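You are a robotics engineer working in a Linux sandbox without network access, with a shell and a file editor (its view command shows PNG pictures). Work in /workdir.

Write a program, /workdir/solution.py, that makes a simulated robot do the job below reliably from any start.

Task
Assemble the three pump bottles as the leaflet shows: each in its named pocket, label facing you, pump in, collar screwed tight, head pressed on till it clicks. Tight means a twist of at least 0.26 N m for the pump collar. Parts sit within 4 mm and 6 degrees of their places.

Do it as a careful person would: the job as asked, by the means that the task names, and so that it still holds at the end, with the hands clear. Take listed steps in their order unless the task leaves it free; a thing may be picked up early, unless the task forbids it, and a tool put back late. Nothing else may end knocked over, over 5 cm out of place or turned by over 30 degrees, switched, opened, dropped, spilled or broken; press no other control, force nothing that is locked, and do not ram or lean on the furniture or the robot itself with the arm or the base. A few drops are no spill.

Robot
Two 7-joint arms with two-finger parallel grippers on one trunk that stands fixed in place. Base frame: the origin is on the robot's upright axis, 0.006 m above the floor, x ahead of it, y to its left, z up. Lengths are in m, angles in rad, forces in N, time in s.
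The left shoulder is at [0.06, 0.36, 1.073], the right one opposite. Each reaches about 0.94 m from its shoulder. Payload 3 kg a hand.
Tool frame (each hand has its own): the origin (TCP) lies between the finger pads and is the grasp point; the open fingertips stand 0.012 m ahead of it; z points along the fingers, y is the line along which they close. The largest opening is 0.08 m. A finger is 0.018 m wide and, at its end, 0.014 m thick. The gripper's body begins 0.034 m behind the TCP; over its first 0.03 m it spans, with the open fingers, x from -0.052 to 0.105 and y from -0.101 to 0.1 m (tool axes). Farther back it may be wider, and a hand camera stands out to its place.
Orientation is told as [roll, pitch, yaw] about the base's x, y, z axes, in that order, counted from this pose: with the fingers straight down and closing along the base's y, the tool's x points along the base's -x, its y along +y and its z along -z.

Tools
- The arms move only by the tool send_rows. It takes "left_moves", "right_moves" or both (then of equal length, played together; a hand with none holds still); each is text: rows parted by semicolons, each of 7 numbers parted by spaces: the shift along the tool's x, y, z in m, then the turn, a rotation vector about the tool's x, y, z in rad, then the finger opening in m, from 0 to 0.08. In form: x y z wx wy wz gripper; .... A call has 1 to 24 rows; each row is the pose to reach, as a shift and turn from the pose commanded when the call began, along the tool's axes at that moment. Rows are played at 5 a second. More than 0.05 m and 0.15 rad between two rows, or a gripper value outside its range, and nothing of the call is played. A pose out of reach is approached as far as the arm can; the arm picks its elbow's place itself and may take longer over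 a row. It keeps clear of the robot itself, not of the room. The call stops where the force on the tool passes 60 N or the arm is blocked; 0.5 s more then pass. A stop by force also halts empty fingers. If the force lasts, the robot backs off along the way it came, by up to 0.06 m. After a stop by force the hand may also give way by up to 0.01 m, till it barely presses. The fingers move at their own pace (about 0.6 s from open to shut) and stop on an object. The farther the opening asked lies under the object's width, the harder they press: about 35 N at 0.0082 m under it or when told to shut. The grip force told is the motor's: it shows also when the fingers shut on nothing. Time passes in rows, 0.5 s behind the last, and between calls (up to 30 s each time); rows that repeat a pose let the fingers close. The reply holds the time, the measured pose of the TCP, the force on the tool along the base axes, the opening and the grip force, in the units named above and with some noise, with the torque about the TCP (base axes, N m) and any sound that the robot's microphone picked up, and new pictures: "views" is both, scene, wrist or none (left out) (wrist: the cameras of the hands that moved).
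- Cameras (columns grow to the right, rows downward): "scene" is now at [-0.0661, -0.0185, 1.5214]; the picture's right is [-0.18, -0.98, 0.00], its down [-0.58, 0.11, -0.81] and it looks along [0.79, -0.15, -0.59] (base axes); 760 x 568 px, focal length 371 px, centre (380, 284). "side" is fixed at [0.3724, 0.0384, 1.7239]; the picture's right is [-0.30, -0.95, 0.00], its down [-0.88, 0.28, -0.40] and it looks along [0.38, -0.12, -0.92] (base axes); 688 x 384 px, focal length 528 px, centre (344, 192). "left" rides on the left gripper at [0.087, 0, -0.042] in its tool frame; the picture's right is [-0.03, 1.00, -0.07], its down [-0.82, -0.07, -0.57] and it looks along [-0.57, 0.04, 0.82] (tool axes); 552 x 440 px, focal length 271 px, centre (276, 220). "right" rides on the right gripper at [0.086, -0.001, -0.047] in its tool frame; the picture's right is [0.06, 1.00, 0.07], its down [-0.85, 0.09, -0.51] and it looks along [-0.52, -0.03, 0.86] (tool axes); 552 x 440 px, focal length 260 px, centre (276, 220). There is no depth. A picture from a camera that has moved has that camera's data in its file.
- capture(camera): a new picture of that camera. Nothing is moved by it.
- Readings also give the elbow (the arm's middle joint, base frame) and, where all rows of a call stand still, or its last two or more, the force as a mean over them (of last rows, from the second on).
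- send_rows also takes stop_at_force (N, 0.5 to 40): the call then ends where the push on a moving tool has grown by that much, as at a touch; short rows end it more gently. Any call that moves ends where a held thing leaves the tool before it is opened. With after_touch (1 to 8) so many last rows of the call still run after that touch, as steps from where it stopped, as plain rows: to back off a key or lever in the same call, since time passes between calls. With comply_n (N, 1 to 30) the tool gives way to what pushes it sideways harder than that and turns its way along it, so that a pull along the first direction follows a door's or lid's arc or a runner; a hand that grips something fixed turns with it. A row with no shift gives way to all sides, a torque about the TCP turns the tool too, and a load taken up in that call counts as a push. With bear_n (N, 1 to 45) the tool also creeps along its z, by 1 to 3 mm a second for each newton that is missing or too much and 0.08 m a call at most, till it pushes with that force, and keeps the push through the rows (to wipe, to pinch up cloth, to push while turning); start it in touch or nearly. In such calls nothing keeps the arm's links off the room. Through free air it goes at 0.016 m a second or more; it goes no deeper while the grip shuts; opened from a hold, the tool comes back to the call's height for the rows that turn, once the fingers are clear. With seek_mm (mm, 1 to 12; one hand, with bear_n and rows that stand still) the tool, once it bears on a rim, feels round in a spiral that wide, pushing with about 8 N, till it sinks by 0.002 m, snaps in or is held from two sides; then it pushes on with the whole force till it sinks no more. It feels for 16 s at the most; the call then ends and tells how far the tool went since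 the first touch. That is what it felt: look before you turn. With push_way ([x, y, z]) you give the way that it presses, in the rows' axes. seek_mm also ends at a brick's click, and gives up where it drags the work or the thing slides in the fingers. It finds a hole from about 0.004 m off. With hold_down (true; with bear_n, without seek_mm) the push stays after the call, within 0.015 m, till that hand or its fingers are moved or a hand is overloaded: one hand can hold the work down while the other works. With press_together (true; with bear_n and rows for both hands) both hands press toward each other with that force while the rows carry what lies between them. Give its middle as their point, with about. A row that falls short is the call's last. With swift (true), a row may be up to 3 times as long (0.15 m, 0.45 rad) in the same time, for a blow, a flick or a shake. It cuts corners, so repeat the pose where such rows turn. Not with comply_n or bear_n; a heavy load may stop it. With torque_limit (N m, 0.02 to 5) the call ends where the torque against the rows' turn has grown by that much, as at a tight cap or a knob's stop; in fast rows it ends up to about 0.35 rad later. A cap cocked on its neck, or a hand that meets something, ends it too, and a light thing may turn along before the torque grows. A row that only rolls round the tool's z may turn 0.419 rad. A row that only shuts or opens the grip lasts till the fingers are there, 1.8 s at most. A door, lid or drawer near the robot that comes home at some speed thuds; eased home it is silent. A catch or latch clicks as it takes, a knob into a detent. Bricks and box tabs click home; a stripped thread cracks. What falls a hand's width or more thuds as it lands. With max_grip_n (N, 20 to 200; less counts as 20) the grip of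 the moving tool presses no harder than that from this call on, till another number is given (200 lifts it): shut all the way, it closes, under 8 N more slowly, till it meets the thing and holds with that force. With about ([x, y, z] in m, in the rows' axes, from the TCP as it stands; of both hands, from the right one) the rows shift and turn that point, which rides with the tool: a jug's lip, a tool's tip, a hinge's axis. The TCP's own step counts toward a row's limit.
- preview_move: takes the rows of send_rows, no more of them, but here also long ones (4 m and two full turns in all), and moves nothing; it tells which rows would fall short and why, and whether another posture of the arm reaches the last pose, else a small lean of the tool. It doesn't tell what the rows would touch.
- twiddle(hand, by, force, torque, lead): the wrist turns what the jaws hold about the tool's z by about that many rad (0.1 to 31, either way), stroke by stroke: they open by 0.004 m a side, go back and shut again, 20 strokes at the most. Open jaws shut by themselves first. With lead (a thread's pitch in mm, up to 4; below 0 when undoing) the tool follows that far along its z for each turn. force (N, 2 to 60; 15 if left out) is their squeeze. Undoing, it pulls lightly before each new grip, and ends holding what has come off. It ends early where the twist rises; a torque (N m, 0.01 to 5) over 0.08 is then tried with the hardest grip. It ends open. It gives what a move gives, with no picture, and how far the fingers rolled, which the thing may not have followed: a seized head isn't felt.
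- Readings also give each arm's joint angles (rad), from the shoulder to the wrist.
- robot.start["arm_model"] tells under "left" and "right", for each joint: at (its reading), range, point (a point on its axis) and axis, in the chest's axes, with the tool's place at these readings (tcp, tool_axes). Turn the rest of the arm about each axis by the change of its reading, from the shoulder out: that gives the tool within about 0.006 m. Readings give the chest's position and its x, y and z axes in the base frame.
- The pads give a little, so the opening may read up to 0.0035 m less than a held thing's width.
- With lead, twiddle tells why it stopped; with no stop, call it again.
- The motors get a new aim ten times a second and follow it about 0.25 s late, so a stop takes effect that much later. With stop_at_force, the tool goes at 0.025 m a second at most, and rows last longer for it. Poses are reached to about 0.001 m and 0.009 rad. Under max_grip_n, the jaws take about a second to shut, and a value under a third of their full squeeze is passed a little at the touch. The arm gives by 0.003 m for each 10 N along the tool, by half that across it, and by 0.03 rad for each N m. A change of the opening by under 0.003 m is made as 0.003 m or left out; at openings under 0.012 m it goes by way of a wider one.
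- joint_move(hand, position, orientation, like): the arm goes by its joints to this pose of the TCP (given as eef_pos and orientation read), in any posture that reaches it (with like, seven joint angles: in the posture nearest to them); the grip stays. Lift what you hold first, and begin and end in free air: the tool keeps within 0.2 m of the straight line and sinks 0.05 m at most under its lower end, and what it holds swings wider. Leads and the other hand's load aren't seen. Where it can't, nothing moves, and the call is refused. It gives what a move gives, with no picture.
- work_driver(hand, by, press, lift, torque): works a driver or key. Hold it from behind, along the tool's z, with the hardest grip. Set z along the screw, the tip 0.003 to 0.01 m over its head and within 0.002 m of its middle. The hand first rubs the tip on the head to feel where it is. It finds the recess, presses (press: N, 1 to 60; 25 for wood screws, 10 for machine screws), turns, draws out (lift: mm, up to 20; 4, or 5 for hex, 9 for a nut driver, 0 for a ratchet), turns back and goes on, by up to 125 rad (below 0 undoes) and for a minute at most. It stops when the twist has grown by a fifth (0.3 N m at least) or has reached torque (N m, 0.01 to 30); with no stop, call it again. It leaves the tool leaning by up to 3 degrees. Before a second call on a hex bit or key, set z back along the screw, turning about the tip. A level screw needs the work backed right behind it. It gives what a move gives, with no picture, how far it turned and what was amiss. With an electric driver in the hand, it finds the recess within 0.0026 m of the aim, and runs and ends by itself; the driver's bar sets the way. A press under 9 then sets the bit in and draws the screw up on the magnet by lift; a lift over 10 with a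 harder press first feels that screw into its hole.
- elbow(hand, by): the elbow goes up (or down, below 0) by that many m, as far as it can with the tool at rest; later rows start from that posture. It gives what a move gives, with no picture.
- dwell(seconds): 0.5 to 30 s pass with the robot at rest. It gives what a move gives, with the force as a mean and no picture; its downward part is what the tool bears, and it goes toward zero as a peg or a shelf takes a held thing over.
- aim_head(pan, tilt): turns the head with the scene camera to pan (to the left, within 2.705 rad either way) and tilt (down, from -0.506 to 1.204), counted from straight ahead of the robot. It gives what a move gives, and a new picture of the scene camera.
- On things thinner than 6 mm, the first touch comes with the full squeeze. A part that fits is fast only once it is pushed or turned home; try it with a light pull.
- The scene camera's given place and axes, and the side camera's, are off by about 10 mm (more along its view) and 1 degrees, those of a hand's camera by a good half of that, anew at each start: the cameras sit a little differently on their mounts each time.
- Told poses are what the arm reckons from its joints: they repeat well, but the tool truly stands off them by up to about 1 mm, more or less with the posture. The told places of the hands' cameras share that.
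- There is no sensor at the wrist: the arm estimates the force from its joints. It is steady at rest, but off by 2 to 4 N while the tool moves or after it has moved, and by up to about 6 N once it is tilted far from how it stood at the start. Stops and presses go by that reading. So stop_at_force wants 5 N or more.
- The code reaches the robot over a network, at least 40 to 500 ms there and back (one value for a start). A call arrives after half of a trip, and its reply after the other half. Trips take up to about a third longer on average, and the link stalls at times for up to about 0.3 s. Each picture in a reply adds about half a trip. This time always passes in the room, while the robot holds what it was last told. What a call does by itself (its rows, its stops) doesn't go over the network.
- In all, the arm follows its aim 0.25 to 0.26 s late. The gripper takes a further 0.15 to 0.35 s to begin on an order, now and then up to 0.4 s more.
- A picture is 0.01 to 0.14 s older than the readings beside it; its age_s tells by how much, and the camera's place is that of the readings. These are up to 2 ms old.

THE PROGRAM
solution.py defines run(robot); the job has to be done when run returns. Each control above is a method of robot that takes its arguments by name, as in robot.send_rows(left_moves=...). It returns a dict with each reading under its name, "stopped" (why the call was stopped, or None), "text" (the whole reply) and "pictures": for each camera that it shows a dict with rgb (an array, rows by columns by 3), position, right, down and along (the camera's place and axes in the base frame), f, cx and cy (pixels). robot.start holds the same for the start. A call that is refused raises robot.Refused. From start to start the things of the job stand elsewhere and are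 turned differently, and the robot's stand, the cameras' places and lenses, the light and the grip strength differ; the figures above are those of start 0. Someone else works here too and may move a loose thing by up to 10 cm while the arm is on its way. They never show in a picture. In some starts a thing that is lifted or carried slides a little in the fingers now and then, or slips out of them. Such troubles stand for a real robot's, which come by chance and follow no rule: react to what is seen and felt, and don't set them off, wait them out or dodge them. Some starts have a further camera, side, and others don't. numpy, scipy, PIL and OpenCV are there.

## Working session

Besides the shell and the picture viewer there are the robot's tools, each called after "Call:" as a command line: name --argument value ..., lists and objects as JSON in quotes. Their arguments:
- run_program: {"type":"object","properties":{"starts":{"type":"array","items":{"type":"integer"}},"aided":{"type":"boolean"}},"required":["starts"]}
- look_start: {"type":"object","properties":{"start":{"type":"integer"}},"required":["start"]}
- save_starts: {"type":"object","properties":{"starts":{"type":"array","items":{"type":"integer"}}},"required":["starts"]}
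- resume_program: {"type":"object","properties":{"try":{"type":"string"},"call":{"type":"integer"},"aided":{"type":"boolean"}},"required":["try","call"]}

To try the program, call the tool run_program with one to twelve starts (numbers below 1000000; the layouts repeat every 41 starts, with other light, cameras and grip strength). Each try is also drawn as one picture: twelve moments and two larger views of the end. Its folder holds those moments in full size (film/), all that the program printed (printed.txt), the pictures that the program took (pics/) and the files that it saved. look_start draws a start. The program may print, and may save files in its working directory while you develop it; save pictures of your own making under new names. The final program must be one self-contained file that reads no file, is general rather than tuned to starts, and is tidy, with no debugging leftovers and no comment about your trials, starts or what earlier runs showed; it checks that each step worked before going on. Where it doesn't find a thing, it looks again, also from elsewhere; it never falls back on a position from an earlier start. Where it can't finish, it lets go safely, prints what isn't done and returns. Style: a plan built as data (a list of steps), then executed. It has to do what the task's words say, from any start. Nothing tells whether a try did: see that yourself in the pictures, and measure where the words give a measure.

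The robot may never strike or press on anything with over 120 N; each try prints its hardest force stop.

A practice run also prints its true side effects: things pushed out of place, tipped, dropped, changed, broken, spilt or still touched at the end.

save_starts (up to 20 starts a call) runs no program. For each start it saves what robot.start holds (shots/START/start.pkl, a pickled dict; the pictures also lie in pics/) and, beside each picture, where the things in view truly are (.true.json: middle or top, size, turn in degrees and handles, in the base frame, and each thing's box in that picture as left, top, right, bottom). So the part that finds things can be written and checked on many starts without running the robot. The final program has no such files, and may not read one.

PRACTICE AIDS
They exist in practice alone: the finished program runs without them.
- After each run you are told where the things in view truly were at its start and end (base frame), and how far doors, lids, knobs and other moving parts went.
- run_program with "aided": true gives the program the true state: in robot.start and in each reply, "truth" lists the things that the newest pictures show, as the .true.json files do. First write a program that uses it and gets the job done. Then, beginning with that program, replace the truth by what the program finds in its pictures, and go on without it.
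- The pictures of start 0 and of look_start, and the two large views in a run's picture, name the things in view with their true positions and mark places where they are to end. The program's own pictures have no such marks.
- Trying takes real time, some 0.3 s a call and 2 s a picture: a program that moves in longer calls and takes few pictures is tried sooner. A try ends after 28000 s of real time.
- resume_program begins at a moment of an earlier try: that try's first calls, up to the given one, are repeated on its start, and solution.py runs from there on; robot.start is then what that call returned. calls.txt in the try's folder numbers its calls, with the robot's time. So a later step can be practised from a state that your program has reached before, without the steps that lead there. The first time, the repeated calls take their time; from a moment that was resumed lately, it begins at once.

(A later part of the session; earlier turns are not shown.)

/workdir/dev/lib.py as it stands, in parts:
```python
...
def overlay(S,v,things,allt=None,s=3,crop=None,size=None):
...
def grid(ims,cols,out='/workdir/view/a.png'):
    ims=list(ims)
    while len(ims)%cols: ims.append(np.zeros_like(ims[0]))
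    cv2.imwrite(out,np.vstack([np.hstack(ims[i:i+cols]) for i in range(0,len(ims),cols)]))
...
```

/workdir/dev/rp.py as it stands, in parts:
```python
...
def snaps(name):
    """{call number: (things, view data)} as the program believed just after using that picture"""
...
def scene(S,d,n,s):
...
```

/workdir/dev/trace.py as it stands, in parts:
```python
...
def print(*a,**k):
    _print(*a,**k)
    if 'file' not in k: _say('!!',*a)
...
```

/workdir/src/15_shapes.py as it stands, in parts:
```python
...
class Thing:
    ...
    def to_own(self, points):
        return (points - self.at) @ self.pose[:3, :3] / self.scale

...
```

```bash
cd /workdir && cat src/20_arm.py && cat dev/trace.py && cat resume.sh tr.sh && cat dev/rp.py dev/hd.py
```

```text
# ---------------------------------------------------------------- one arm

WIDE_OPEN, STEP_DOWN = 0.08, 0.02
ROWS_PER_CALL, ROWS_TO_NOTICE_SLIP = 24, 4
STILL = (np.zeros(3), np.zeros(3))


class Arm:
    """Moves one hand to poses in the base frame and knows what it can reach."""

    def __init__(self, robot, side):
        self.robot, self.side, self.reply = robot, side, robot.start
        self.sign = 1 if side == "left" else -1
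        self.home, self.gate = (tool_pose((ahead, 0.42 * self.sign, 1.1)) for ahead in (0.42, 0.56))
        self.opening = min(self.width, WIDE_OPEN)
        self.aim = self.pose
        self.held = self.held_pose = self.transfer = None
        self.wary = self.steadying = False

        model = robot.start["arm_model"][side]
        joints, tcp = np.array(model["point"]), np.array(model["tcp"])
        tool_z = np.array(model["tool_axes"])[2]
        self.shoulder = joints[0] + robot.start["chest position"]
        self.upper_arm = norm(joints[3] - joints[0])
        self.forearm = norm(joints[5] - joints[3])
        self.hand_length = (tcp - joints[5]) @ tool_z
        self.wrist_offset = norm(np.cross(tcp - joints[5], tool_z))
        self.roll_middle = self.sign * np.mean(model["range"][6])
        self.roll_span = np.ptp(model["range"][6]) / 2

        self.told_mount = inverse(self.pose) @ camera_pose(robot.start["pictures"][side])
        self.mount_error = np.zeros(6)
        self.balance = None

    def reading(self, name):
        return np.array(self.reply[f"{self.side}_{name}"], float)

    @property
    def pose(self):
        turn = Rotation.from_euler("xyz", self.reading("orientation")).as_rotvec()
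        return pose(self.reading("eef_pos"), turn) @ FINGERS_DOWN

    @property
    def width(self):
        return float(self.reading("width"))

    @property
    def twist(self):
        """The torque against a clockwise turn about the upright."""
        return self.reading("moment")[2]

    @property
    def clicked(self):
        return "snap" in str(self.reply.get("heard"))

    @property
    def mount(self):
        """The camera's pose in the tool frame."""
        return self.told_mount @ pose(self.mount_error[:3], self.mount_error[3:])

    def strain(self, poses):
        """How near tool poses are to the arm's limits, elbow up: 0 is easy, over 1 impossible."""
        tool_x, tool_y, tool_z, tcp = (poses[..., :3, column] for column in range(4))
        neck = tcp - self.hand_length * tool_z
        toward = self.shoulder - neck
        wrist = neck + self.wrist_offset * unit(toward - dot(toward, tool_z)[..., None] * tool_z)
        span = norm(wrist - self.shoulder)
        along = unit(wrist - self.shoulder)
        ahead = (span ** 2 + self.upper_arm ** 2 - self.forearm ** 2) / (2 * span)
        rise = np.sqrt(np.maximum(self.upper_arm ** 2 - ahead ** 2, 0))
        elbow = self.shoulder + ahead[..., None] * along + rise[..., None] * unit(Z - along[..., 2:] * along)
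        roll = np.arctan2(dot(elbow - neck, tool_y), dot(elbow - neck, tool_x))
        forearm = neck - elbow
        strains = [1 - (self.upper_arm + self.forearm - 0.004 - span) / 0.035,
                   1 - (span - 0.27) / 0.05,
                   1 - (self.roll_span - 0.25 - abs(wrap(roll - self.roll_middle))) / 0.6,
                   1 - (angle_between(forearm, tool_z) - 0.3) / 0.3,
                   1 - (2.0 - angle_between(np.cross(forearm, tool_z), np.cross(Z, forearm))) / 0.4,
                   1 - (1.3 - angle_between(tool_z, -Z)) / 0.4]
        return np.maximum(np.max(strains, axis=0), 0)

    def attitude(self, frame):
        """Split a tool pose into its tilt and its yaw, the yaw unwound into the wrist's range."""
        tilt = swing(-Z, frame[:3, 2])
        yaw = yaw_of(pose(turn=-tilt) @ frame @ inverse(FINGERS_DOWN))
        middle = self.easy_yaw(frame[:3, 3])
        return tilt, middle + wrap(yaw - middle)

    def easy_yaw(self, at):
        """The yaw that leaves the wrist in the middle of its range."""
        return self.bearing(at) + self.roll_middle

    def bearing(self, at):
        return np.arctan2(at[1] - self.shoulder[1], at[0] - self.shoulder[0])

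    def line(self, start, goal, step=0.04, turn=0.14):
        """Poses along a straight line, turning the way that the wrist allows."""
        (tilt0, yaw0), (tilt1, yaw1) = self.attitude(start), self.attitude(goal)
        shift = goal[:3, 3] - start[:3, 3]
        angle = np.hypot(abs(yaw1 - yaw0) + norm(np.cross(tilt0, tilt1)) / 2, norm(tilt1 - tilt0))
        count = max(1, int(np.ceil(max(norm(shift) / step, -shift[2] / STEP_DOWN, angle / turn))))
        return [pose(start[:3, 3] + part * shift, tilt0 + part * (tilt1 - tilt0))
                @ tool_pose((0, 0, 0), yaw0 + part * (yaw1 - yaw0))
                for part in np.arange(1, count + 1) / count]

    def lines(self, corners, step=0.04, turn=0.14):
        """Poses along straight lines, with a short rest at each corner."""
        return [each for start, goal in zip(corners, corners[1:])
                for each in (*self.line(start, goal, step, turn), goal)][:-1]

    def send(self, rows, **options):
        """Play rows of (shift, turn) in the tool's axes; returns why they stopped, or None."""
        text = "; ".join(" ".join(f"{value:.5f}" for value in (*shift, *turn, self.opening))
                         for shift, turn in rows)
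        try:
            self.reply = self.robot.send_rows(**{f"{self.side}_moves": text}, **options)
        except self.robot.Refused as refusal:
            raise Trouble(f"a move was refused ({refusal})") from refusal
        path = np.array([self.aim @ pose(*row) for row in (STILL, *rows)])
        self.follow_aim(pose(*rows[-1]), not self.reply["stopped"] and "bear_n" not in options)
        if self.held is not None:
            held = self.held
            held.pose = self.pose @ self.held_pose
            if self.width < 0.002 or self.reading("finger_force") < 3:
                reached = norm(path[:, :3, 3] - self.pose[:3, 3]).argmin()
                held.pose = path[max(reached - ROWS_TO_NOTICE_SLIP, 0)] @ self.held_pose
                self.held, held.lost = None, True
                raise Trouble(f"the {held.name} slipped out of the fingers")
        return self.reply["stopped"]

    def follow_aim(self, played, as_asked):
        """Keep an estimate of the commanded pose, from which the next rows count."""
        error = inverse(self.pose) @ self.aim @ played
        trust = 0.6 * (as_asked and self.is_at(self.aim @ played))
        self.aim = self.pose @ pose(trust * ramp(norm(played[:3, 3]), 0.3, 0) * error[:3, 3], trust * turn_of(error))

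    def play(self, poses, **options):
        while poses:
            back = inverse(self.aim)
            rows = [((back @ each)[:3, 3], turn_of(back @ each)) for each in poses[:ROWS_PER_CALL]]
            rows = rows[:1] + list(itertools.takewhile(lambda row: norm(row[1]) < 2.9, rows[1:]))
            poses = poses[len(rows):]
            stopped = self.send(rows, **options)
            if stopped:
                return stopped
        return None

    def is_at(self, goal, within=0.008):
        error = inverse(goal) @ self.pose
        return norm(error[:3, 3]) < within and norm(turn_of(error)) < 10 * within

    def move(self, *goals, step=0.04):
        """Go through free air by straight lines; once the hand has been stopped, slowly and by touch."""
        stopped = self.play(self.lines((self.pose, *goals), step), **({"stop_at_force": 15} if self.wary else {}))
        self.wary |= bool(stopped)
        if stopped or not self.is_at(goals[-1]):
            raise Trouble(f"the {self.side} hand did not get to its place ({stopped or 'it fell short'})")

    def settle(self, goal):
        """Go to a pose nearby and take out what is left of the error."""
        for within in (0.0006, 0.0008, 0.001):
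            if not self.is_at(goal, within):
                self.move(goal, step=0.01)

    def feel(self, goal, force=8, step=0.005):
        """Go toward a pose till the hand touches something; tells whether it did.

        The force estimate jumps as the arm sets off, so a light touch right at the start is tried again.
        """
        start = self.pose
        stopped = self.play(self.line(start, goal, step), stop_at_force=force)
        if stopped and force < 10 and self.is_at(start, 0.001):
            stopped = self.play(self.line(start, goal, step), stop_at_force=force)
        return bool(stopped)

    def reach(self, goal, name):
        """Bring the open fingers around a thing, by touch."""
        if all(self.feel(goal) and not self.is_at(goal, 0.002) for _ in range(2)):
            raise Trouble(f"the fingers met something on their way to the {name}")

    def hop(self, goal, height):
        """Rise to a height, and go across till the hand is over a pose."""
        self.move(*(shifted(each, (height - each[2, 3]) * Z) for each in (self.pose, goal)))

    def seek(self):
        """Bear down lightly and feel round for a hole."""
        self.send([STILL] * 4, bear_n=6, seek_mm=4, push_way=(-self.pose[2, :3]).tolist())

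    def shove(self, step):
        """Press down hard, slanting against the arm's outward give; tells whether a click was heard."""
        here = self.pose
        self.feel(shifted(here, -0.047 * (Z + 0.1 * level(self.bearing(here[:3, 3])))), 40, step)
        return self.clicked

    def roll_to(self, goal):
        """Turn the empty hand briskly about its own axis, and go on to a pose close by."""
        angle = self.attitude(self.aim)[1] - self.attitude(goal)[1]
        turns = np.linspace(0, angle, int(abs(angle) / 0.4) + 2)[1:]
        if self.play([self.aim @ pose(turn=turn * Z) for turn in turns] + [goal]) or not self.is_at(goal):
            raise Trouble(f"the {self.side} hand cannot turn back")

    def grip(self, width, name):
        self.opening = 0.0
        self.send([STILL])
        if not -0.006 < self.width - width < 0.003:
            raise Trouble(f"the fingers did not close on the {name}")

    def release(self):
        self.held, self.steadying, self.opening = None, False, self.opening or min(self.width + 0.026, WIDE_OPEN)
        self.send([STILL])

    def fold(self):
        """Go home from the gate by the joints, so that the elbow does not swing out to the side."""
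        in_one_plane = self.reading("joint angles") * (0, 1, 0, 1, 0, 1, 0)
        try:
            self.reply = self.robot.joint_move(hand=self.side, position=self.home[:3, 3].tolist(),
                                               orientation=[0.0, 0.0, 0.0], like=in_one_plane.tolist())
        except self.robot.Refused:
            self.move(self.home, step=0.01)
        self.aim = self.pose

    def keep_elbow_up(self):
        sag = self.shoulder[2] + 0.08 - self.reading("elbow")[2]
        if sag > 0 and self.strain(self.pose) < 0.2:
            self.reply = self.robot.elbow(hand=self.side, by=float(sag + 0.1))

    def picture(self):
        return View(self, self.robot.capture(camera=self.side)["pictures"][self.side])


def camera_pose(picture):
    axes = np.stack([picture["right"], picture["down"], picture["along"]], axis=1)
    return pose(picture["position"], Rotation.from_matrix(axes).as_rotvec())

# ======== dev only
import pickle as _pk, time as _tm, traceback as _tb, sys as _sys
np.set_printoptions(precision=4,suppress=True,linewidth=200)
class _T:
    n=0; clock=0; truth=[]; f=None; log=[]; job=None
def _say(*a):
    if _T.f: print(*a,file=_T.f,flush=True)
def _where():
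    f=_sys._getframe(2); o=[]
    while f:
        n=f.f_code.co_name
        if n in('carry_out','run'): break
        if n not in('send','play','w') and n[0] not in '<_': o.append(n)
        f=f.f_back
    return '.'.join(o[:3][::-1])
class _Proxy:
    def __init__(s,r): s.r=r; s.start=r.start; s.Refused=r.Refused
    def __getattr__(s,name):
        def call(**k):
            if globals().get('_DROP') and name=='send_rows': _drop(k)
            try: r=getattr(s.r,name)(**k)
            except s.Refused as e: _T.log.append((name,str(e))); _say('REFUSED',e); raise
            _T.n+=1
            _T.log.append((name,{**r,'pictures':{c:{a:b for a,b in p.items() if a!='rgb'} for c,p in r.get('pictures',{}).items()}}))
            if name=='capture': _T.truth=r.get('truth') or []; _say(_T.n,'PIC',k['camera'],_where()); return r
            h=k.get('hand') or('left' if 'left_moves' in k else 'right'); _T.clock=r['clock']
            ex=[l[:110] for l in r['text'].split('\n') if not l.startswith(('clock','left_','right_','chest','stops so far','head pan','left joints','right joints'))]
            ex=['TOUCH' if 'the push' in e or 'by as much' in e else e for e in ex]
            _say(_T.n,r['clock'],h[0],_where(),r[h+'_eef_pos'],r[h+'_orientation'],'F',r[h+'_ft_force'],'M',r[h+'_moment'][2],'w',r[h+'_width'],round(r[h+'_finger_force']),*ex)
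            return r
        return call
_dropped=set()
def _drop(k):
    arm=next((a for a in _T.job.arms if a.held and a.side+'_moves' in k),None)
    f=_sys._getframe(); names=[]
    while f: names.append(f.f_code.co_name); f=f.f_back
    if not arm or arm.held.kind not in _DROP or arm.held.name in _dropped or 'present' not in names: return
    _dropped.add(arm.held.name); rows=[r.split() for r in k[arm.side+'_moves'].split(';')]
    at=np.random.default_rng(int(_T.clock*10)).integers(len(rows)); rows=(rows+[list(rows[-1]) for _ in range(9)])[:min(at+9,24)]
    for r in rows[at:at+3]: r[6]='%.4f'%min(.08,arm.width+.012)
    for i in range(at+7,len(rows)): rows[i]=rows[at+6]
    k[arm.side+'_moves']='; '.join(' '.join(r) for r in rows); _say('DROP',arm.held.name,at,len(rows))
_KEY={'holder':'holder','bottle':'bottle','pump':'dip','collar':'collar','head':'head','tray':'pump tray'}
_MID={'holder':(0,0,.018),'bottle':(0,0,.058),'pump':(0,0,-.036),'collar':(0,0,.0085),'head':(0,-.01275,.011),'tray':(0,0,.06)}
def _err(t):
    c=t.to_base(_MID[t.kind]); C=[x for x in _T.truth if (t.name.split()[0] if t.kind=='bottle' else _KEY[t.kind]) in x['name']]
    if not C: return 'no truth'
    x=min(C,key=lambda x:norm(c-x['centre']))
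    return 'err %s yaw %.0f tilt %.0f/%s'%(((c-x['centre'])*1e3).round(1),np.degrees(wrap(yaw_of(t.pose)-np.radians(x['yaw']))) if t.shape.period else 0,np.degrees(tilt_of(t.pose)),x['tilt'])
def _wrap(o,name,after=None,before=None):
    f=o[name] if isinstance(o,dict) else getattr(o,name)
    def w(*a,**k):
        b=before(*a) if before else None; t=_tm.process_time(); r=f(*a,**k)
        if after: after(r,b,_tm.process_time()-t,*a)
        return r
    o.__setitem__(name,w) if isinstance(o,dict) else setattr(o,name,w)
_wrap(Bench,'spot',lambda r,b,dt,s,t,*a:_say('   spot',t.name,r,'%.2f'%t.agreement,'moved',((t.at-b[:3,3])*1e3).round(1),'%.1f'%np.degrees(wrap(yaw_of(t.pose)-yaw_of(b))),_err(t),'%.1fs'%dt),lambda s,t,*a:t.pose)
def _ih(r,b,dt,s,arm,v):
    d=arm.held_pose@inverse(b); _say('   inhand',arm.held.name,'%.2f'%arm.held.agreement,(d[:3,3]*1e3).round(1),np.degrees(turn_of(d)).round(1),_err(arm.held),'%.1fs'%dt)
_wrap(Bench,'spot_in_hand',_ih,lambda s,arm,v:arm.held_pose)
_wrap(Bench,'set_height',lambda r,b,dt,s,h,v:_say('   table %.4f seen %.4f scale %.3f'%(h,b,s.scale),[round(x['size'][0]/(.26 if 'holder' in x['name'] else .27),3) for x in _T.truth if 'holder' in x['name'] or x['name']=='pump tray'],*[a.mount_error*1e3 for a in _T.job.arms]),lambda s,h,v:s.table)
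_wrap(Bench,'read_label',lambda r,b,dt,s,t,v:_say('   label',t.name,r.round(1)))
_wrap(Bench,'read_plates',lambda r,b,dt,s,v:_say('   plates',r[0].round(1),r[1]))
_wrap(globals(),'plan_transfer',lambda r,b,dt,B,A,p,*a:_say('   plan',p.name,r and '%s cost %.1f lean %.1f at %s way %s'%(r.arm.side,r.cost,tilt_of(r.tool@FINGERS_DOWN),r.tool[:3,3],r.way.round(1)),'%.1fs'%dt))
_wrap(Bench,'spot_on_axis',lambda r,b,dt,s,t,f,v:_say('   axis',t.name,'%.2f'%r.agreement,((r.at-f[:3,3])*1e3).round(1),'%.1f'%np.degrees(yaw_of(inverse(f)@r.pose)),_err(r)))
def _fi(r,b,dt,t,*a):
    if _sys._getframe(2).f_code.co_name=='inspect': _say('   final',t.name,'%.2f'%r.agreement,((r.at-t.at)*1e3).round(1),'%.1f'%np.degrees(yaw_of(inverse(_T.job.bench.holder.pose)@r.pose)),_err(r))
_wrap(globals(),'fitted',_fi)
def _step(job,step):
    _T.job=job; _say('== STEP',PLAN.index(step),step.what,'after call',_T.n)
    if not globals().get('_REPLAY'): _save(job,'state_%02d.pkl'%PLAN.index(step))
def _shapes(): return {'h':HOLDER,'p':PUMP,'c':COLLAR,'d':HEAD,'t':PUMP_TRAY,**BOTTLES,**{k:v for k,v in globals().items() if isinstance(v,type) and v.__module__==Job.__module__}}
def _save(job,fn):
    K={id(v):k for k,v in _shapes().items()}
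    class P(_pk.Pickler):
        def persistent_id(s,o): return 'robot' if isinstance(o,_Proxy) else 'reply' if isinstance(o,dict) and 'pictures' in o else K.get(id(o))
    try: P(open(fn,'wb')).dump(job.__dict__)
    except Exception as e: _say('no state',e)
def _load(fn,robot):
    class U(_pk.Unpickler):
        def persistent_load(s,k): return robot if k=='robot' else robot.start if k=='reply' else _shapes()[k]
    job=Job.__new__(Job); job.__dict__.update(U(fn).load()); job.bench.__dict__.setdefault('bottle_spots',np.array([t.at for t in job.bench.things if t.kind=='bottle' and not t.rests_on]).reshape(-1,3)); return job
_wrap(globals(),'carry_out',None,_step)
_print=print
def print(*a,**k):
    _print(*a,**k)
    if 'file' not in k: _say('!!',*a)
_run=run
def run(robot):
    _T.f=_T.f or open('trace.txt','w')
    try:
        if globals().get('_STATE'):
            import io,base64,zlib
            job=_load(io.BytesIO(zlib.decompress(base64.b64decode(_STATE))),_Proxy(robot))
            job.glances=itertools.cycle((0,.4,-.4))
            for a in job.arms: a.wary=a.steadying=False; job.__dict__.setdefault('holder_slides',False); a.gate=tool_pose((.56,.42*a.sign,1.1)); a.aim=a.pose; a.opening=0. if a.held else min(a.width,.08)
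            if globals().get('_EXTRA'): _T.job=job; _EXTRA(job)
            for step in PLAN[_FROM:_TO]:
                if not carry_out(job,step): break
        else:
            if globals().get('_TO'): del PLAN[_TO:]
            _run(_Proxy(robot))
    except Exception:
        if globals().get('_REPLAY'): raise
        print(_tb.format_exc()[-700:])
    finally:
        if not globals().get('_REPLAY'): _pk.dump((dict(robot.start),_T.log),open('log.pkl','wb'))
    print('clock',_T.clock,'calls',_T.n,'cpu %.0f'%_tm.process_time())
#!/bin/bash
# resume.sh rundir from to
cd /workdir; ./build.sh; python - "$@" >> solution.py <<'PY'
import sys,zlib,base64
d,a,b=sys.argv[1:4]
print('_STATE=%r\n_FROM=%s;_TO=%s'%(base64.b64encode(zlib.compress(open(f'runs/{d}/state_{int(a):02d}.pkl','rb').read(),9)),a,b))
PY
grep "== STEP $2 " runs/$1/trace.txt; wc -c solution.py
#!/bin/bash
# tr.sh start step [nsteps] [all]
d=$(ls -d /workdir/runs/*_start$1 2>/dev/null| tail -1); [ -d /workdir/runs/$1 ] && d=/workdir/runs/$1
F="travel\|park\|PIC\|\.move\|release\|plan \|\.roll"; [ -n "$4" ] && F="zzz"
sed -n "/== STEP $2 /,/== STEP $(($2+${3:-1})) /p" $d/trace.txt | sed 's/the [a-z]* tool went since the first touch//; s/stopped in row [0-9]* ([a-z]* hand)//; s/; the commanded pose.*//; s/, / /g; s/  */ /g; s/ [0-9.]*s$//' | awk '/PIC/{p=$1} /^ (spot|inhand)/{$0=p $0} {print}' | grep -v "$F" | cut -c1-210
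"""replay a run offline with the run's own solution.py; snapshots at each picture"""
import sys,pickle,glob,types,copy,os,io,numpy as np,cv2
from lib import overlay,grid,load
class End(BaseException): pass
class Fake:
    class Refused(Exception): pass
    def __init__(s,d,upto): 
        s.d=d; s.start,s.log=pickle.load(open(d+'/log.pkl','rb')); s.i=0; s.n=0; s.upto=upto; s.files=iter(sorted((f for f in glob.glob(d+'/pics/*.png') if '/000_' not in f),key=lambda f:int(os.path.basename(f).split('_')[0])))
    def __getattr__(s,name):
        if name.startswith('__'): raise AttributeError(name)
        def call(**k):
            if s.hook: s.hook(s.n)
            if s.n>=s.upto or s.i>=len(s.log): raise End()
            nm,r=s.log[s.i]; s.i+=1
            assert nm==name,(s.n,nm,name)
            if isinstance(r,str): raise s.Refused(r)
            s.n+=1
            for c,p in r['pictures'].items(): p['file']=next(s.files); p['rgb']=cv2.imread(p['file'])[...,::-1].copy()
            return r
        return call
def folder(n): return glob.glob(f'/workdir/runs/{n}')[0] if 'start' in n else sorted(glob.glob(f'/workdir/runs/*_start{n}'))[-1]
def snaps(name):
    """{call number: (things, view data)} as the program believed just after using that picture"""
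    d=folder(name); fn=d+'/snaps.pkl'
    if os.path.exists(fn): return d,pickle.load(open(fn,'rb'))
    S=types.ModuleType('R'); sys.modules['R']=S; S._REPLAY=1
    exec(compile(open(d+'/solution.py').read(),d+'/solution.py','exec'),S.__dict__); S._T.f=io.StringIO(); S._print=lambda *a,**k:0
    R=Fake(d,1e9); out={}; last={}
    init=S.View.__init__
    def vi(v,arm,p): init(v,arm,p); last[R.n]=(arm,p,arm.width)
    S.View.__init__=vi
    def hook(n):
        if n in last and n not in out:
            arm,p,w=last[n]; B=S._T.job.bench
            out[n]=dict(things=[(t.name,t.pose.copy(),t.scale,t.rests_on and t.rests_on.name,t.lost) for t in B.things],table=B.table,side=arm.side,pic={a:b for a,b in p.items() if a!='rgb'},width=w,told=arm.told_mount,err=arm.mount_error,balance=arm.balance,held=arm.held and arm.held.name,truth=S._T.truth,tool=arm.pose,room=B.room,backdrop=B.backdrop)
    R.hook=hook
    try: S.run(R)
    except End: pass
    except Exception as e: print('replay ended:',repr(e))
    hook(R.n); pickle.dump(out,open(fn,'wb')); return d,out
def scene(S,d,n,s):
    from lib import FakeArm
    a=FakeArm(S,s['side'],s['told']); a.mount_error=s['err']; a.balance=s['balance']; a.width=s['width']; a.pose=s['tool']
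    rgb=cv2.imread(s['pic']['file'])[...,::-1].copy(); v=S.View(a,{**s['pic'],'rgb':rgb}); v.rgb=rgb
    B=S.Bench(); sh={'holder':S.HOLDER,'pump':S.PUMP,'collar':S.COLLAR,'head':S.HEAD,'tray':S.PUMP_TRAY}
    B.things=[S.Thing(nm,sh.get(nm.split()[-1]) or S.BOTTLES[nm.split()[0]],p.copy(),k,lost=l) for nm,p,k,r,l in s['things']]
    for t,x in zip(B.things,s['things']): t.rests_on=x[3] and B.named(x[3])
    if B.things: B.holder=B.things[0]; B.scale=B.holder.scale
    B.tray=next((t for t in B.things if t.kind=='tray'),None); B.table=s['table']; B.room=s['room']; B.backdrop=s['backdrop']; a.held=s['held'] and B.named(s['held'])
    return B,v
if __name__=='__main__':
    S=load(); ims=[]
    for arg in sys.argv[1:]:
        name,ns=arg.split(':'); d,sn=snaps(name)
        for n in map(int,ns.split(',')):
            B,v=scene(S,d,n,sn[n]); im=v.rgb[...,::-1].copy()
            for t in B.things:
                if not t.lost: im[v.cells(v.project(v.edges(t,B.things)['point']))]=(255,0,255)
            cv2.putText(im,f'{name}:{n}',(4,430),0,.5,(0,255,255),1); ims.append(im)
    grid(ims,min(3,len(ims)))
"""head dataset"""
import re,glob,rp,json
from lib import *
S=load()
RUNS=[f.split('/')[3] for f in sorted(glob.glob('/workdir/runs/*/snaps.pkl')) if f.split('/')[3][:3] in('047','055','060','062','072')]
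def cases(kinds=('tray','hand','axis'),runs=RUNS):
    for a in runs:
        d,sn=rp.snaps(a); L=open(d+'/trace.txt').read().split('\n')
        for i,l in enumerate(L):
            m=re.match(r'(\d+) PIC',l)
            if not m or int(m[1]) not in sn: continue
            for kind,pat,j in(('tray',r'\s+spot (\w+ head) True',1),('hand',r'\s+inhand (\w+ head)',1),('axis',r'\s+axis (\w+ head)',2)):
                h=re.match(pat,L[i+j]) if i+j<len(L) else None
                if h and kind in kinds and (kind!='tray' or 'approach' in l and 'find' not in l):
                    try: B,v=rp.scene(S,d,0,sn[int(m[1])])
                    except Exception as e: continue
                    yield kind,f'{a[-3:]}:{m[1]}',B,B.named(h[1]),v
```

```bash
cd /workdir && cat src/30_vision.py | sed -n 130,230p; diff src/50_plan.py dev/50_plan_righting.py; cat dev/z22.py dev/z9.py dev/z12.py
```

```text
    outlines, first_cameras = {}, {view: view.camera for view in views}
    for count, spread in enumerate(spreads):
        matrix, pull = np.eye(len(slacks)), -gone
        for thing, view in guides or itertools.product(moving, views):
            if count % 3 == 0:
                edges = view.edges(thing, things)
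                outlines[thing, view] = thing.to_own(edges["point"]), edges["direction"]
            own_points, directions = outlines[thing, view]
            if len(own_points) < 6:
                continue
            points, camera = thing.to_base(own_points), view.camera
            pixels, normals = view.across(points, directions)
            if guides:
                aims = carry(camera @ inverse(first_cameras[view]), guides[thing, view].to_base(own_points))
                misses, weights = dot(view.project(aims) - pixels, normals), 1
            else:
                misses, weights = view.nearest_steps(pixels, normals, spread)
            local, levers = carry(inverse(camera), points), points - thing.at
            seen_rate = np.column_stack([view.focal * normals, dot(view.middle - pixels, normals)]) / local[:, 2:]
            rate = seen_rate @ camera[:3, :3].T
            first, mount = 2 + 6 * moving.index(thing), 2 + 6 * (len(moving) + arms.index(view.arm))
            columns = np.r_[0:2, first:first + 6, mount:mount + 6]
            rates = np.column_stack([rate[:, 2], dot(rate, levers), rate, np.cross(levers, rate),
                                     -seen_rate, -np.cross(local, seen_rate)]) @ slacks[np.ix_(columns, columns)]
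            weights = weights / (0.25 * spread ** 2 + misses ** 2)
            matrix[np.ix_(columns, columns)] += (rates.T * weights) @ rates
            pull[columns] += (rates.T * weights) @ misses
        step = np.linalg.solve(matrix, pull)
        gone, change = gone + step, slacks @ step
        twists = change[2:].reshape(-1, 6)
        for thing, twist in zip(moving, twists):
            thing.pose = pose(thing.at + twist[:3] + change[0] * Z, twist[3:]) @ shifted(thing.pose, -thing.at)
            thing.scale *= 1 + change[1]
        for arm, twist in zip(arms, twists[len(moving):]):
            arm.mount_error = arm.mount_error + twist


def miscoloured(bottle, views, things):
    """Whether a bottle's shoulders show more of another bottle's colour than of its own."""
    points, others = bottle.to_base(SHOULDERS), [other for other in things if other.name != bottle.name]
    amounts = np.zeros(len(PAINTS))
    for view in views:
        amounts += paints_of(view.colours(points[view.sees(points, others)])).sum(axis=0)
    own = amounts[PAINTS.index(bottle.name.split()[0])]
    return any(amounts[PAINTS.index(colour)] > own + 1 for colour in COLOURS)


def agreement(thing, views, things, by_paint=0.25):
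    """How well the pictures show a thing at its pose, from 0 to 1, by its edges and by its paints."""
    if thing.kind == "bottle" and miscoloured(thing, views, things):
        return 0.0
    matches, contrasts = [], []
    for view in views:
        edges = view.edges(thing, things)
        pixels, normals = view.across(edges["point"], edges["direction"])
        matches.extend((view.directions[view.cells(pixels)] * (normals @ (1, -1j)) ** 2).real)
        contrasts.extend(view.contrasts(edges[edges["paint"] > 0], narrow=0.6))
    match, contrast = (max(sum(values), 0) / (len(values) + 5) for values in (matches, contrasts))
    if thing.shape is HEAD:
        contrast = max(contrast, 0.23)  # Its gloss can make it lighter than a dark background.
    return match ** (1 - by_paint) * contrast ** by_paint


def fitted(thing, frame, views, things, slack):
    """The sighting of a thing that begins with a guess at its pose."""
    seen = replace(thing, pose=frame)
    fit([seen], views, things, slack, spreads=(6, 5, 4, 3, 3, 2, 1.5, 1, 1))
    seen.agreement = agreement(seen, views, things)
    return seen


def best_first(sightings):
    return sorted(sightings, key=lambda seen: -seen.agreement)


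def search(thing, views, things, stances, reach, slack, tries=3):
    """Sightings of a thing within a horizontal reach of some poses, the best first."""
    count = int(np.ceil(reach / thing.shape.grain))
    steps = thing.shape.grain * np.arange(-count, count + 1)
    shifts = steps[:, None, None] * X + steps[:, None] * Y
    strips = np.array_split(np.arange(len(steps)), int(np.ceil(reach / 0.08)))
    scores = np.zeros((len(stances), len(steps), len(steps)))
    for (index, stance), view, rows, columns in itertools.product(enumerate(stances), views, strips, strips):
        tile = np.ix_(rows, columns)
        middle = shifts[tile].mean(axis=(0, 1))
        edges = replace(thing, pose=shifted(stance, middle)).outline(view.eye)
        edges = edges[edges["paint"] > 0]
        edges = edges[np.linspace(0, len(edges) - 1, 40).astype(int)]
        scores[index][tile] += view.contrasts(edges, shifts[tile] - middle).mean(axis=-1)
    best = scores.max(axis=0)
    peaks = np.argwhere((best == ndimage.maximum_filter(best, 5)) & (best > 0.25 * best.max()))
    sightings = []
    for peak in sorted(peaks, key=lambda peak: -best[tuple(peak)])[:tries]:
        around = norm(shifts - shifts[tuple(peak)]) < 2 * thing.shape.grain
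        nearby = scores[:, around]
        guesses = [shifted(stances[index], shifts[around][nearby[index].argmax()])
                   for index in np.argsort(-nearby.max(axis=1))[:6]]
        sightings.append(best_first(fitted(thing, guess, views, things, slack) for guess in guesses)[0])
    return best_first(sightings)
53a54,62
>     if part.shape is HEAD and part.lying:
>         above = 0.0168 - HEAD_WIDTH * size / 2
>         holds = [Hold(carry(pose(turn=side * SPOUT_DROOP * Z), (side * above, -out * size, height * size)),
>                       side * SPOUT_DROOP + np.pi * (side * lean > 0), width * size, 0, not out, lean)
>                  for out, height, width, leans in ((0.013, HEAD_GRIP, HEAD_LENGTH, (0.9, -1.15)),
>                                                    (0, 0.001, SKIRT_WIDTH, (1.6, -1.6)),
>                                                    (0, -0.0045, SKIRT_WIDTH, (2.2, -2.65, np.pi)))
>                  for lean in leans for side in SIDES]
>         return Handling(holds, 0.01, 0, 0.02, 2, SLANTS, 0.011)
62c71
<         return Handling([] if part.lying else holds, 0.009, 0, HEAD_DEPTH * size + 0.008, 3, SLANTS, 0.011)
---
>         return Handling(holds, 0.009, 0, HEAD_DEPTH * size + 0.008, 3, SLANTS, 0.011)
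96d104
<     tries: int = 0
118a127,140
> def stays_above(tool, part, frame):
>     """Whether a hand with this grip, told in a part's frame, stays above the foot of the part in that pose."""
>     foot = carry(frame, part.scale * part.shape.points)[:, 2].min()
>     return carry(frame @ tool, HAND_CORNERS)[:, 2].min() > foot + 0.0005
> 
> 
> def leeway(part):
>     """The poses against its seat in which a part may be let go; a head that is rolled over falls the last bit."""
>     if not part.shape.period:
>         return [pose(turn=turn * Z) for turn in ALL_ROUND]
>     rolls = (0, 0.2, -0.2, 0.33, -0.33) if tilt_of(part.pose) > 2.5 else (0,)
>     return [pose(HEAD_TOP / 2 * Z, roll * Y) @ pose(-HEAD_TOP / 2 * Z) for roll in rolls]
> 
> 
125c147,148
<         if hold.makeshift > makeshift or np.isinf(path_cost(bench, arm, [grip], opening, ignored)):
---
>         if (hold.makeshift > makeshift or not stays_above(tool, part, part.pose)
>                 or np.isinf(path_cost(bench, arm, [grip], opening, ignored))):
152,153c175,176
<             for turn in (0,) if part.shape.period else ALL_ROUND:
<                 tool = seat.pose @ pose(turn=turn * Z) @ pick.tool
---
>             for play in (play for play in leeway(part) if stays_above(pick.tool, part, seat.pose @ play)):
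>                 tool = seat.pose @ play @ pick.tool
157c180
<                     place_costs[key] = path_cost(bench, arm, path, pick.opening, ignored)
---
>                     place_costs[key] = path_cost(bench, arm, path, pick.opening, ignored) + 3 * tilt_of(play)
159,160c182
<                     best = replace(pick, cost=pick.cost + place_costs[key],
<                                    seat=Seat(seat.support, seat.offset @ pose(turn=turn * Z)))
---
>                     best = replace(pick, cost=pick.cost + place_costs[key], seat=Seat(seat.support, seat.offset @ play))
169c191
<     """Whether a part could easily be brought from another pose to its seat or, if it lay there, be stood up."""
---
>     """Whether a part could easily be brought from another pose to its seat or, if it lay there, be righted more."""
171c193,196
<     seats = [Seat(None, upright(*part.at[:2], bench.table, yaw)) for yaw in ALL_ROUND[::3]] if part.lying else [seat]
---
>     seats = [seat]
>     if part.lying:
>         seats += [Seat(None, upright(*part.at[:2], bench.table + TRAY_FLOOR, yaw) @ stance)
>                   for stance in part.stances(tilt_of(stop) - 1.2) for yaw in ALL_ROUND[::3]]
183,188c208,216
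<     for stance, radius in zip(part.stances()[:1 + part.lying], (0.044, 0.075)):
<         free = spots[bench.free_radius(spots, part) > radius][:10]
<         transfers = (plan_transfer(bench, arms, part, Seat(None, upright(*spot, yaw_of(seat.pose) + turn) @ stance))
<                      for turn in (0, 1.6, -1.6, 3.1, 0.8, -0.8, 2.4, -2.4) for spot in free)
<         useful = (each for each in transfers if each and can_go_on(bench, arms, part, each.seat.pose, seat))
<         best = min(itertools.islice(useful, 5), key=lambda transfer: transfer.cost, default=None)
---
>     for stance in part.stances(tilt_of(part.pose) * part.lying + 0.4):
>         footprint = norm(carry(stance, part.scale * part.shape.points)[:, :2]).max()
>         free = spots[bench.free_radius(spots, part) > footprint + 0.007][:10]
>         stops = (Seat(None, upright(*spot, yaw_of(seat.pose) + turn) @ stance)
>                  for turn in (0, 1.6, -1.6, 3.1, 0.8, -0.8, 2.4, -2.4) for spot in free)
>         options = ((transfer_cost(bench, arms, part, stop), stop) for stop in stops)
>         useful = ((cost, stop) for cost, stop in options
>                   if np.isfinite(cost) and can_go_on(bench, arms, part, stop.pose, seat))
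>         _, best = min(itertools.islice(useful, 5), key=lambda option: option[0], default=(np.inf, None))
190c218
<             return best.seat
---
>             return best
from hd import *
d,sn=rp.snaps('076_start355'); B,v=rp.scene(S,d,0,sn[492])
class R: start=pickle.load(open(d+'/log.pkl','rb'))[0]
A=S.Arm(R,'left'),S.Arm(R,'right'); h=B.named('first head'); print(B.tray.to_own(h.at),S.yaw_of(S.inverse(B.tray.pose)@h.pose),B.scale)
for hold in S.handling_of(h).holds[20:]:
  for arm in A:
    o=[]
    for lean in (0,.2,-.2,.4,-.4,.6,-.6):
        g=h.pose@S.tool_pose(hold.at,hold.yaw,hold.lean+lean)
        o.append((arm.strain(g),1e3*B.clearance([g],hold.width+.009,(h,))[0]))
    if any(s<1 and c>-5 for s,c in o): print(arm.side[0],'%.3f %.2f'%(hold.width,hold.yaw),' | '.join('s%.1f c%.0f'%x for x in o))
print([(p.arm.side,round(p.cost,1)) for a in A for l in S.LEANS for p in S.picks(B,a,h,l,(h,),True)])
B,v=rp.scene(S,d,0,sn[436]); grid([overlay(S,v,B.things,s=2)],1)
from hd import *
import time
d,sn=rp.snaps('073_start329')
s=next(x for n,x in sn.items() if x['held'] and 'head' in x['held'] and sum(t[0].endswith('head') and t[3]=='pump tray' for t in x['things'])==1)
def v329(n,w):
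    f=f'/workdir/runs/070_start329/pics/{n}_right'
    return rp.scene(S,d,0,dict(s,pic=dict(json.load(open(f+'.json')),file=f+'.png'),width=w,held=None))
def rep(tag,ok,h): print(tag,ok,h.name,'%.2f'%h.agreement,h.to_base((0,-.01275,.011)),'up',h.pose[2,:3].round(1),'%.0fs'%(time.time()-t0),flush=True)
if __name__=='__main__':
    B=v329(454,.033)[0]; h=B.named(s['held']); o=next(t for t in B.things if t.kind=='head' and t.rests_on is B.tray); h.lost=True; ims=[]; t0=time.time()
    def pic(v): ims.append(cv2.resize(overlay(S,v,[h,o],B.things,s=2,crop=(h.at+o.at)/2,size=(330,330)),(330,330)))
    V=[v329(n,.08)[1] for n in(463,465)]; rep('far',B.spot_anywhere(h,V,S.upright(.66,-.33,B.table),.18),h)
    v=v329(468,.06)[1]; rep(468,B.spot(h,[v]),h); rep(468,B.spot(o,[v]),o); pic(v)
    pickle.dump({t.name:t.pose for t in (h,o)},open('/tmp/p1.pkl','wb'))
    v=v329(475,.033)[1]; rep(475,B.spot(h,[v]),h);  p=o.pose; rep(475,B.spot(o,[v]),o); pic(v); o.pose=p; o.lost=True
    V=[v329(n,.08)[1] for n in(477,479)]; rep('far',B.spot_anywhere(o,V,S.upright(.66,-.3,B.table),.18),o)
    for n in(482,484): v=v329(n,.033)[1]; rep(n,B.spot(o,[v]),o); pic(v)
    pickle.dump({t.name:t.pose for t in (h,o)},open('/tmp/p2.pkl','wb'))
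    grid(ims,4)
from z9 import *
import z9
class R: start=pickle.load(open(d+'/log.pkl','rb'))[0]
A=S.Arm(R,'left'),S.Arm(R,'right')
def chain(B,h):
    seat=S.Seat(B.named('green bottle'),S.pose(B.scale*S.SEAT_HEIGHTS['head']*S.Z))
    for i in range(4):
        t=time.time()
        if S.plan_transfer(B,A,h,seat): print('   on'); return
        stop=S.plan_stopover(B,A,h,seat)
        if not stop: print('   none %.0fs'%(time.time()-t)); return
        tr=S.plan_transfer(B,A,h,stop); f=lambda p:S.tilt_of(p@tr.tool@S.FINGERS_DOWN)
        print('   %s cost %.1f w %.3f leans %.2f %.2f to'%(tr.arm.side,tr.cost,tr.width,f(h.pose),f(tr.seat.pose)),stop.pose[:3,3].round(2),'tilt %.2f>%.2f %.0fs'%(S.tilt_of(tr.seat.pose),S.tilt_of(stop.pose),time.time()-t),flush=True)
        h.pose=stop.pose
if __name__=='__main__':
  for i,name in((1,'second head'),(2,'first head')):
    B=v329(454,.033)[0]
    for k,p in pickle.load(open(f'/tmp/p{i}.pkl','rb')).items(): B.named(k).pose=p
    print(name); chain(B,B.named(name))
```

```bash
cd /workdir && ./tr.sh 358 14 | head -60; cat dev/ed.py; cat dev/lib.py | head -60
```

```text
== STEP 14 put the left head on after call 468
470 spot third head False 0.18 moved [0. 0. 0.] 0.0 no truth
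476 spot third head False 0.55 moved [0. 0. 0.] 0.0 no truth
476 spot third head False 0.77 moved [0. 0. 0.] 0.0 no truth
!! Trying to put the left head on: the third head is not to be found.
477 924.5 r back_off.feel [0.5817 -0.0894 1.0652] [0.003 0.094 -0.6] F [-0.4 -0.4 -1.9] M -0.01 w 0.08 0
481 spot third head False 0.60 moved [0. 0. 0.] 0.0 no truth
481 spot third head False 0.75 moved [0. 0. 0.] 0.0 no truth
!! Trying to put the left head on: the third head is not to be found.
482 965.3 r back_off.feel [0.5668 -0.1152 1.0652] [-0.005 0.093 -0.203] F [0.4 -0.4 -2.1] M 0.12 w 0.08 0
486 spot third head False 0.58 moved [0. 0. 0.] 0.0 no truth
486 spot third head False 0.78 moved [0. 0. 0.] 0.0 no truth
!! Trying to put the left head on: the third head is not to be found.
487 1004.6 r back_off.feel [0.6278 -0.1054 1.0729] [0.003 0.243 -1.002] F [0.1 -1.0 -2.3] M 0.12 w 0.08 0
491 spot third head False 0.54 moved [0. 0. 0.] 0.0 no truth
491 spot third head False 0.77 moved [0. 0. 0.] 0.0 no truth
!! Trying to put the left head on: the third head is not to be found.
492 1045.6 r back_off.feel [0.5816 -0.0894 1.0644] [-0.004 0.089 -0.604] F [0.4 -0.4 -1.8] M 0.12 w 0.08 0
496 spot third head False 0.60 moved [0. 0. 0.] 0.0 no truth
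496 spot third head False 0.75 moved [0. 0. 0.] 0.0 no truth
!! Trying to put the left head on: the third head is not to be found.
497 1086.4 r back_off.feel [0.5662 -0.1152 1.0646] [-0.002 0.087 -0.199] F [0.2 -0.8 -1.9] M 0.03 w 0.08 0
!! Not done: put the left head on; press the left head home; point the left spout to the front; put the middle head on; press the middle head home; point the middle spout to the front; put the right head on; pr
!! clock 1090.6 calls 499 cpu 325
import glob
def path(n): return glob.glob(f'/workdir/src/*{n}*.py')[0]
def sub(n,a,b):
    p=path(n); s=open(p).read(); assert s.count(a)==1,(p,a,s.count(a)); open(p,'w').write(s.replace(a,b))
def between(n,a,b,new):
    p=path(n); s=open(p).read(); i=s.index(a); j=s.index(b,i+1) if b else len(s); open(p,'w').write(s[:i]+new+s[j:])
import sys,glob,pickle,numpy as np,cv2,types
np.set_printoptions(precision=4,suppress=True,linewidth=170)
def load(*names):
    m=types.ModuleType('S'); sys.modules['S']=m
    for f in sorted(glob.glob('/workdir/src/*.py')):
        if not names or any(n in f for n in names): exec(compile(open(f).read(),f,'exec'),m.__dict__)
    return m
def runs(pat='01[89]'): return sorted(glob.glob(f'/workdir/runs/{pat}_start*/data.pkl'))
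class FakeArm:
    def __init__(s,S,side,mount): s.S=S; s.side=side; s.told_mount=mount; s.mount_error=np.zeros(6); s.width=.08; s.held=None; s.balance=None
    @property
    def mount(s): return s.told_mount@s.S.pose(s.mount_error[:3],s.mount_error[3:])
def true_things(S,T):
    h=[t for t in T if 'holder' in t['name']][0]; k=h['size'][0]/.26; tz=(h['centre'][2]-.018*k+h['foot_top_z'][0]+h['foot_top_z'][1]-.036*k)/3
    out=[]
    for t in T:
        n=t['name']; x,y,z=t['centre']; a=np.radians(t['yaw'])
        if 'holder' in n: sh,z,n=S.HOLDER,tz,'holder'
        elif n.endswith('bottle'): sh,z,n=S.BOTTLES[n.split()[0]],z-.058*k,n.split()[0]+' bottle'
        elif 'dip' in n: sh,z,n=S.PUMP,tz+.12*k,'pump'
        elif 'collar' in n: sh,z,n=S.COLLAR,tz+.005*k,'collar'
        elif 'head' in n: sh,z,n=S.HEAD,tz+.005*k,'head'; x,y=np.array([x,y])+.01275*k*np.array([-np.sin(a),np.cos(a)])
        elif n=='pump tray': sh,z=S.PUMP_TRAY,tz
        else: continue
        out.append(S.Thing(n,sh,S.upright(x,y,z,a),k))
    return out
def dataset(S,f):
    d=pickle.load(open(f,'rb')); arms={}; V=[]
    for l in d['log'][1::-1]+d['log'][2:]:
        a=arms.setdefault(l['side'],FakeArm(S,l['side'],l['mount'])); a.width=l['width']
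        v=S.View(a,l['pic']); v.tag=l['tag']; v.rgb=l['pic']['rgb']; V.append(v)
    V[:2]=V[1::-1]
    return arms,V,true_things(S,d['things']),d
def overlay(S,v,things,allt=None,s=3,crop=None,size=None):
    im=cv2.resize(v.rgb[...,::-1],None,fx=s,fy=s,interpolation=cv2.INTER_CUBIC)
    for t in things:
        p=v.edges(t,allt or things)["point"]
        for q in v.project(p): cv2.circle(im,tuple(int(round(c)) for c in (q+.5)*s-.5),1,(255,0,255),-1)
    if crop is not None:
        c=(v.project(np.array(crop))*s).astype(int); w,h=size
        im=cv2.getRectSubPix(im,(w,h),(float(np.clip(c[0],0,im.shape[1]-1)),float(np.clip(c[1],0,im.shape[0]-1))))
    return cv2.rotate(im,cv2.ROTATE_180)
def grid(ims,cols,out='/workdir/view/a.png'):
    ims=list(ims)
    while len(ims)%cols: ims.append(np.zeros_like(ims[0]))
    cv2.imwrite(out,np.vstack([np.hstack(ims[i:i+cols]) for i in range(0,len(ims),cols)]))
def calibrated(S,f):
    arms,V,T,d=dataset(S,f); m,P=pickle.load(open(f.replace('data','cal'),'rb'))
    for s in arms: arms[s].mount_error=m[s]
    for t,(p,k) in zip(T,P): t.pose,t.scale=p,k
    return arms,V,T,d
```

```bash
cd /workdir/dev && cat > z23.py <<'E'
from hd import *
import time
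d,sn=rp.snaps('076_start358')
print([n for n in sn if n>440])
ims=[]
for n in (470,474,476,479,481):
    if n not in sn: continue
    B,v=rp.scene(S,d,0,sn[n])
    ims.append(overlay(S,v,[t for t in B.things if t.kind in('head','tray')],B.things,s=2,crop=B.tray.at,size=(600,560)))
for t in B.things:
    if t.kind=='head': print(t.name,t.at,B.tray.to_own(t.at),t.lost)
grid(ims,3)
E
python z23.py; grep -i "head" ../runs/076_start358/*.txt | grep -v trace | grep -v calls | head -12 | cut -c1-300; ls ../runs/076_start358 | head -40
```

```text
[441, 445, 453, 457, 461, 466, 470, 474, 476, 479, 481, 484, 486, 489, 491, 494, 496]
first head [ 0.6657 -0.2189  0.7354] [ 0.0801 -0.0518  0.005 ] False
second head [ 0.6501 -0.0438  0.7354] [-0.1024 -0.0441  0.005 ] False
third head [ 0.6387 -0.1399  0.7354] [-0.005 -0.069  0.005] True
../runs/076_start358/printed.txt:Trying to put the left head on: the third head is not to be found.
../runs/076_start358/printed.txt:Trying to put the left head on: the third head is not to be found.
../runs/076_start358/printed.txt:Trying to put the left head on: the third head is not to be found.
../runs/076_start358/printed.txt:Trying to put the left head on: the third head is not to be found.
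../runs/076_start358/printed.txt:Trying to put the left head on: the third head is not to be found.
../runs/076_start358/printed.txt:Not done: put the left head on; press the left head home; point the left spout to the front; put the middle head on; press the middle head home; point the middle spout to the front; put the right head on; press the right head home; point the right spout to the front;
calls.txt
film
film.png
log.pkl
pics
printed.txt
snaps.pkl
solution.py
state_00.pkl
state_01.pkl
state_02.pkl
state_03.pkl
state_04.pkl
state_05.pkl
state_06.pkl
state_07.pkl
state_08.pkl
state_09.pkl
state_10.pkl
state_11.pkl
state_12.pkl
state_13.pkl
state_14.pkl
trace.txt
```

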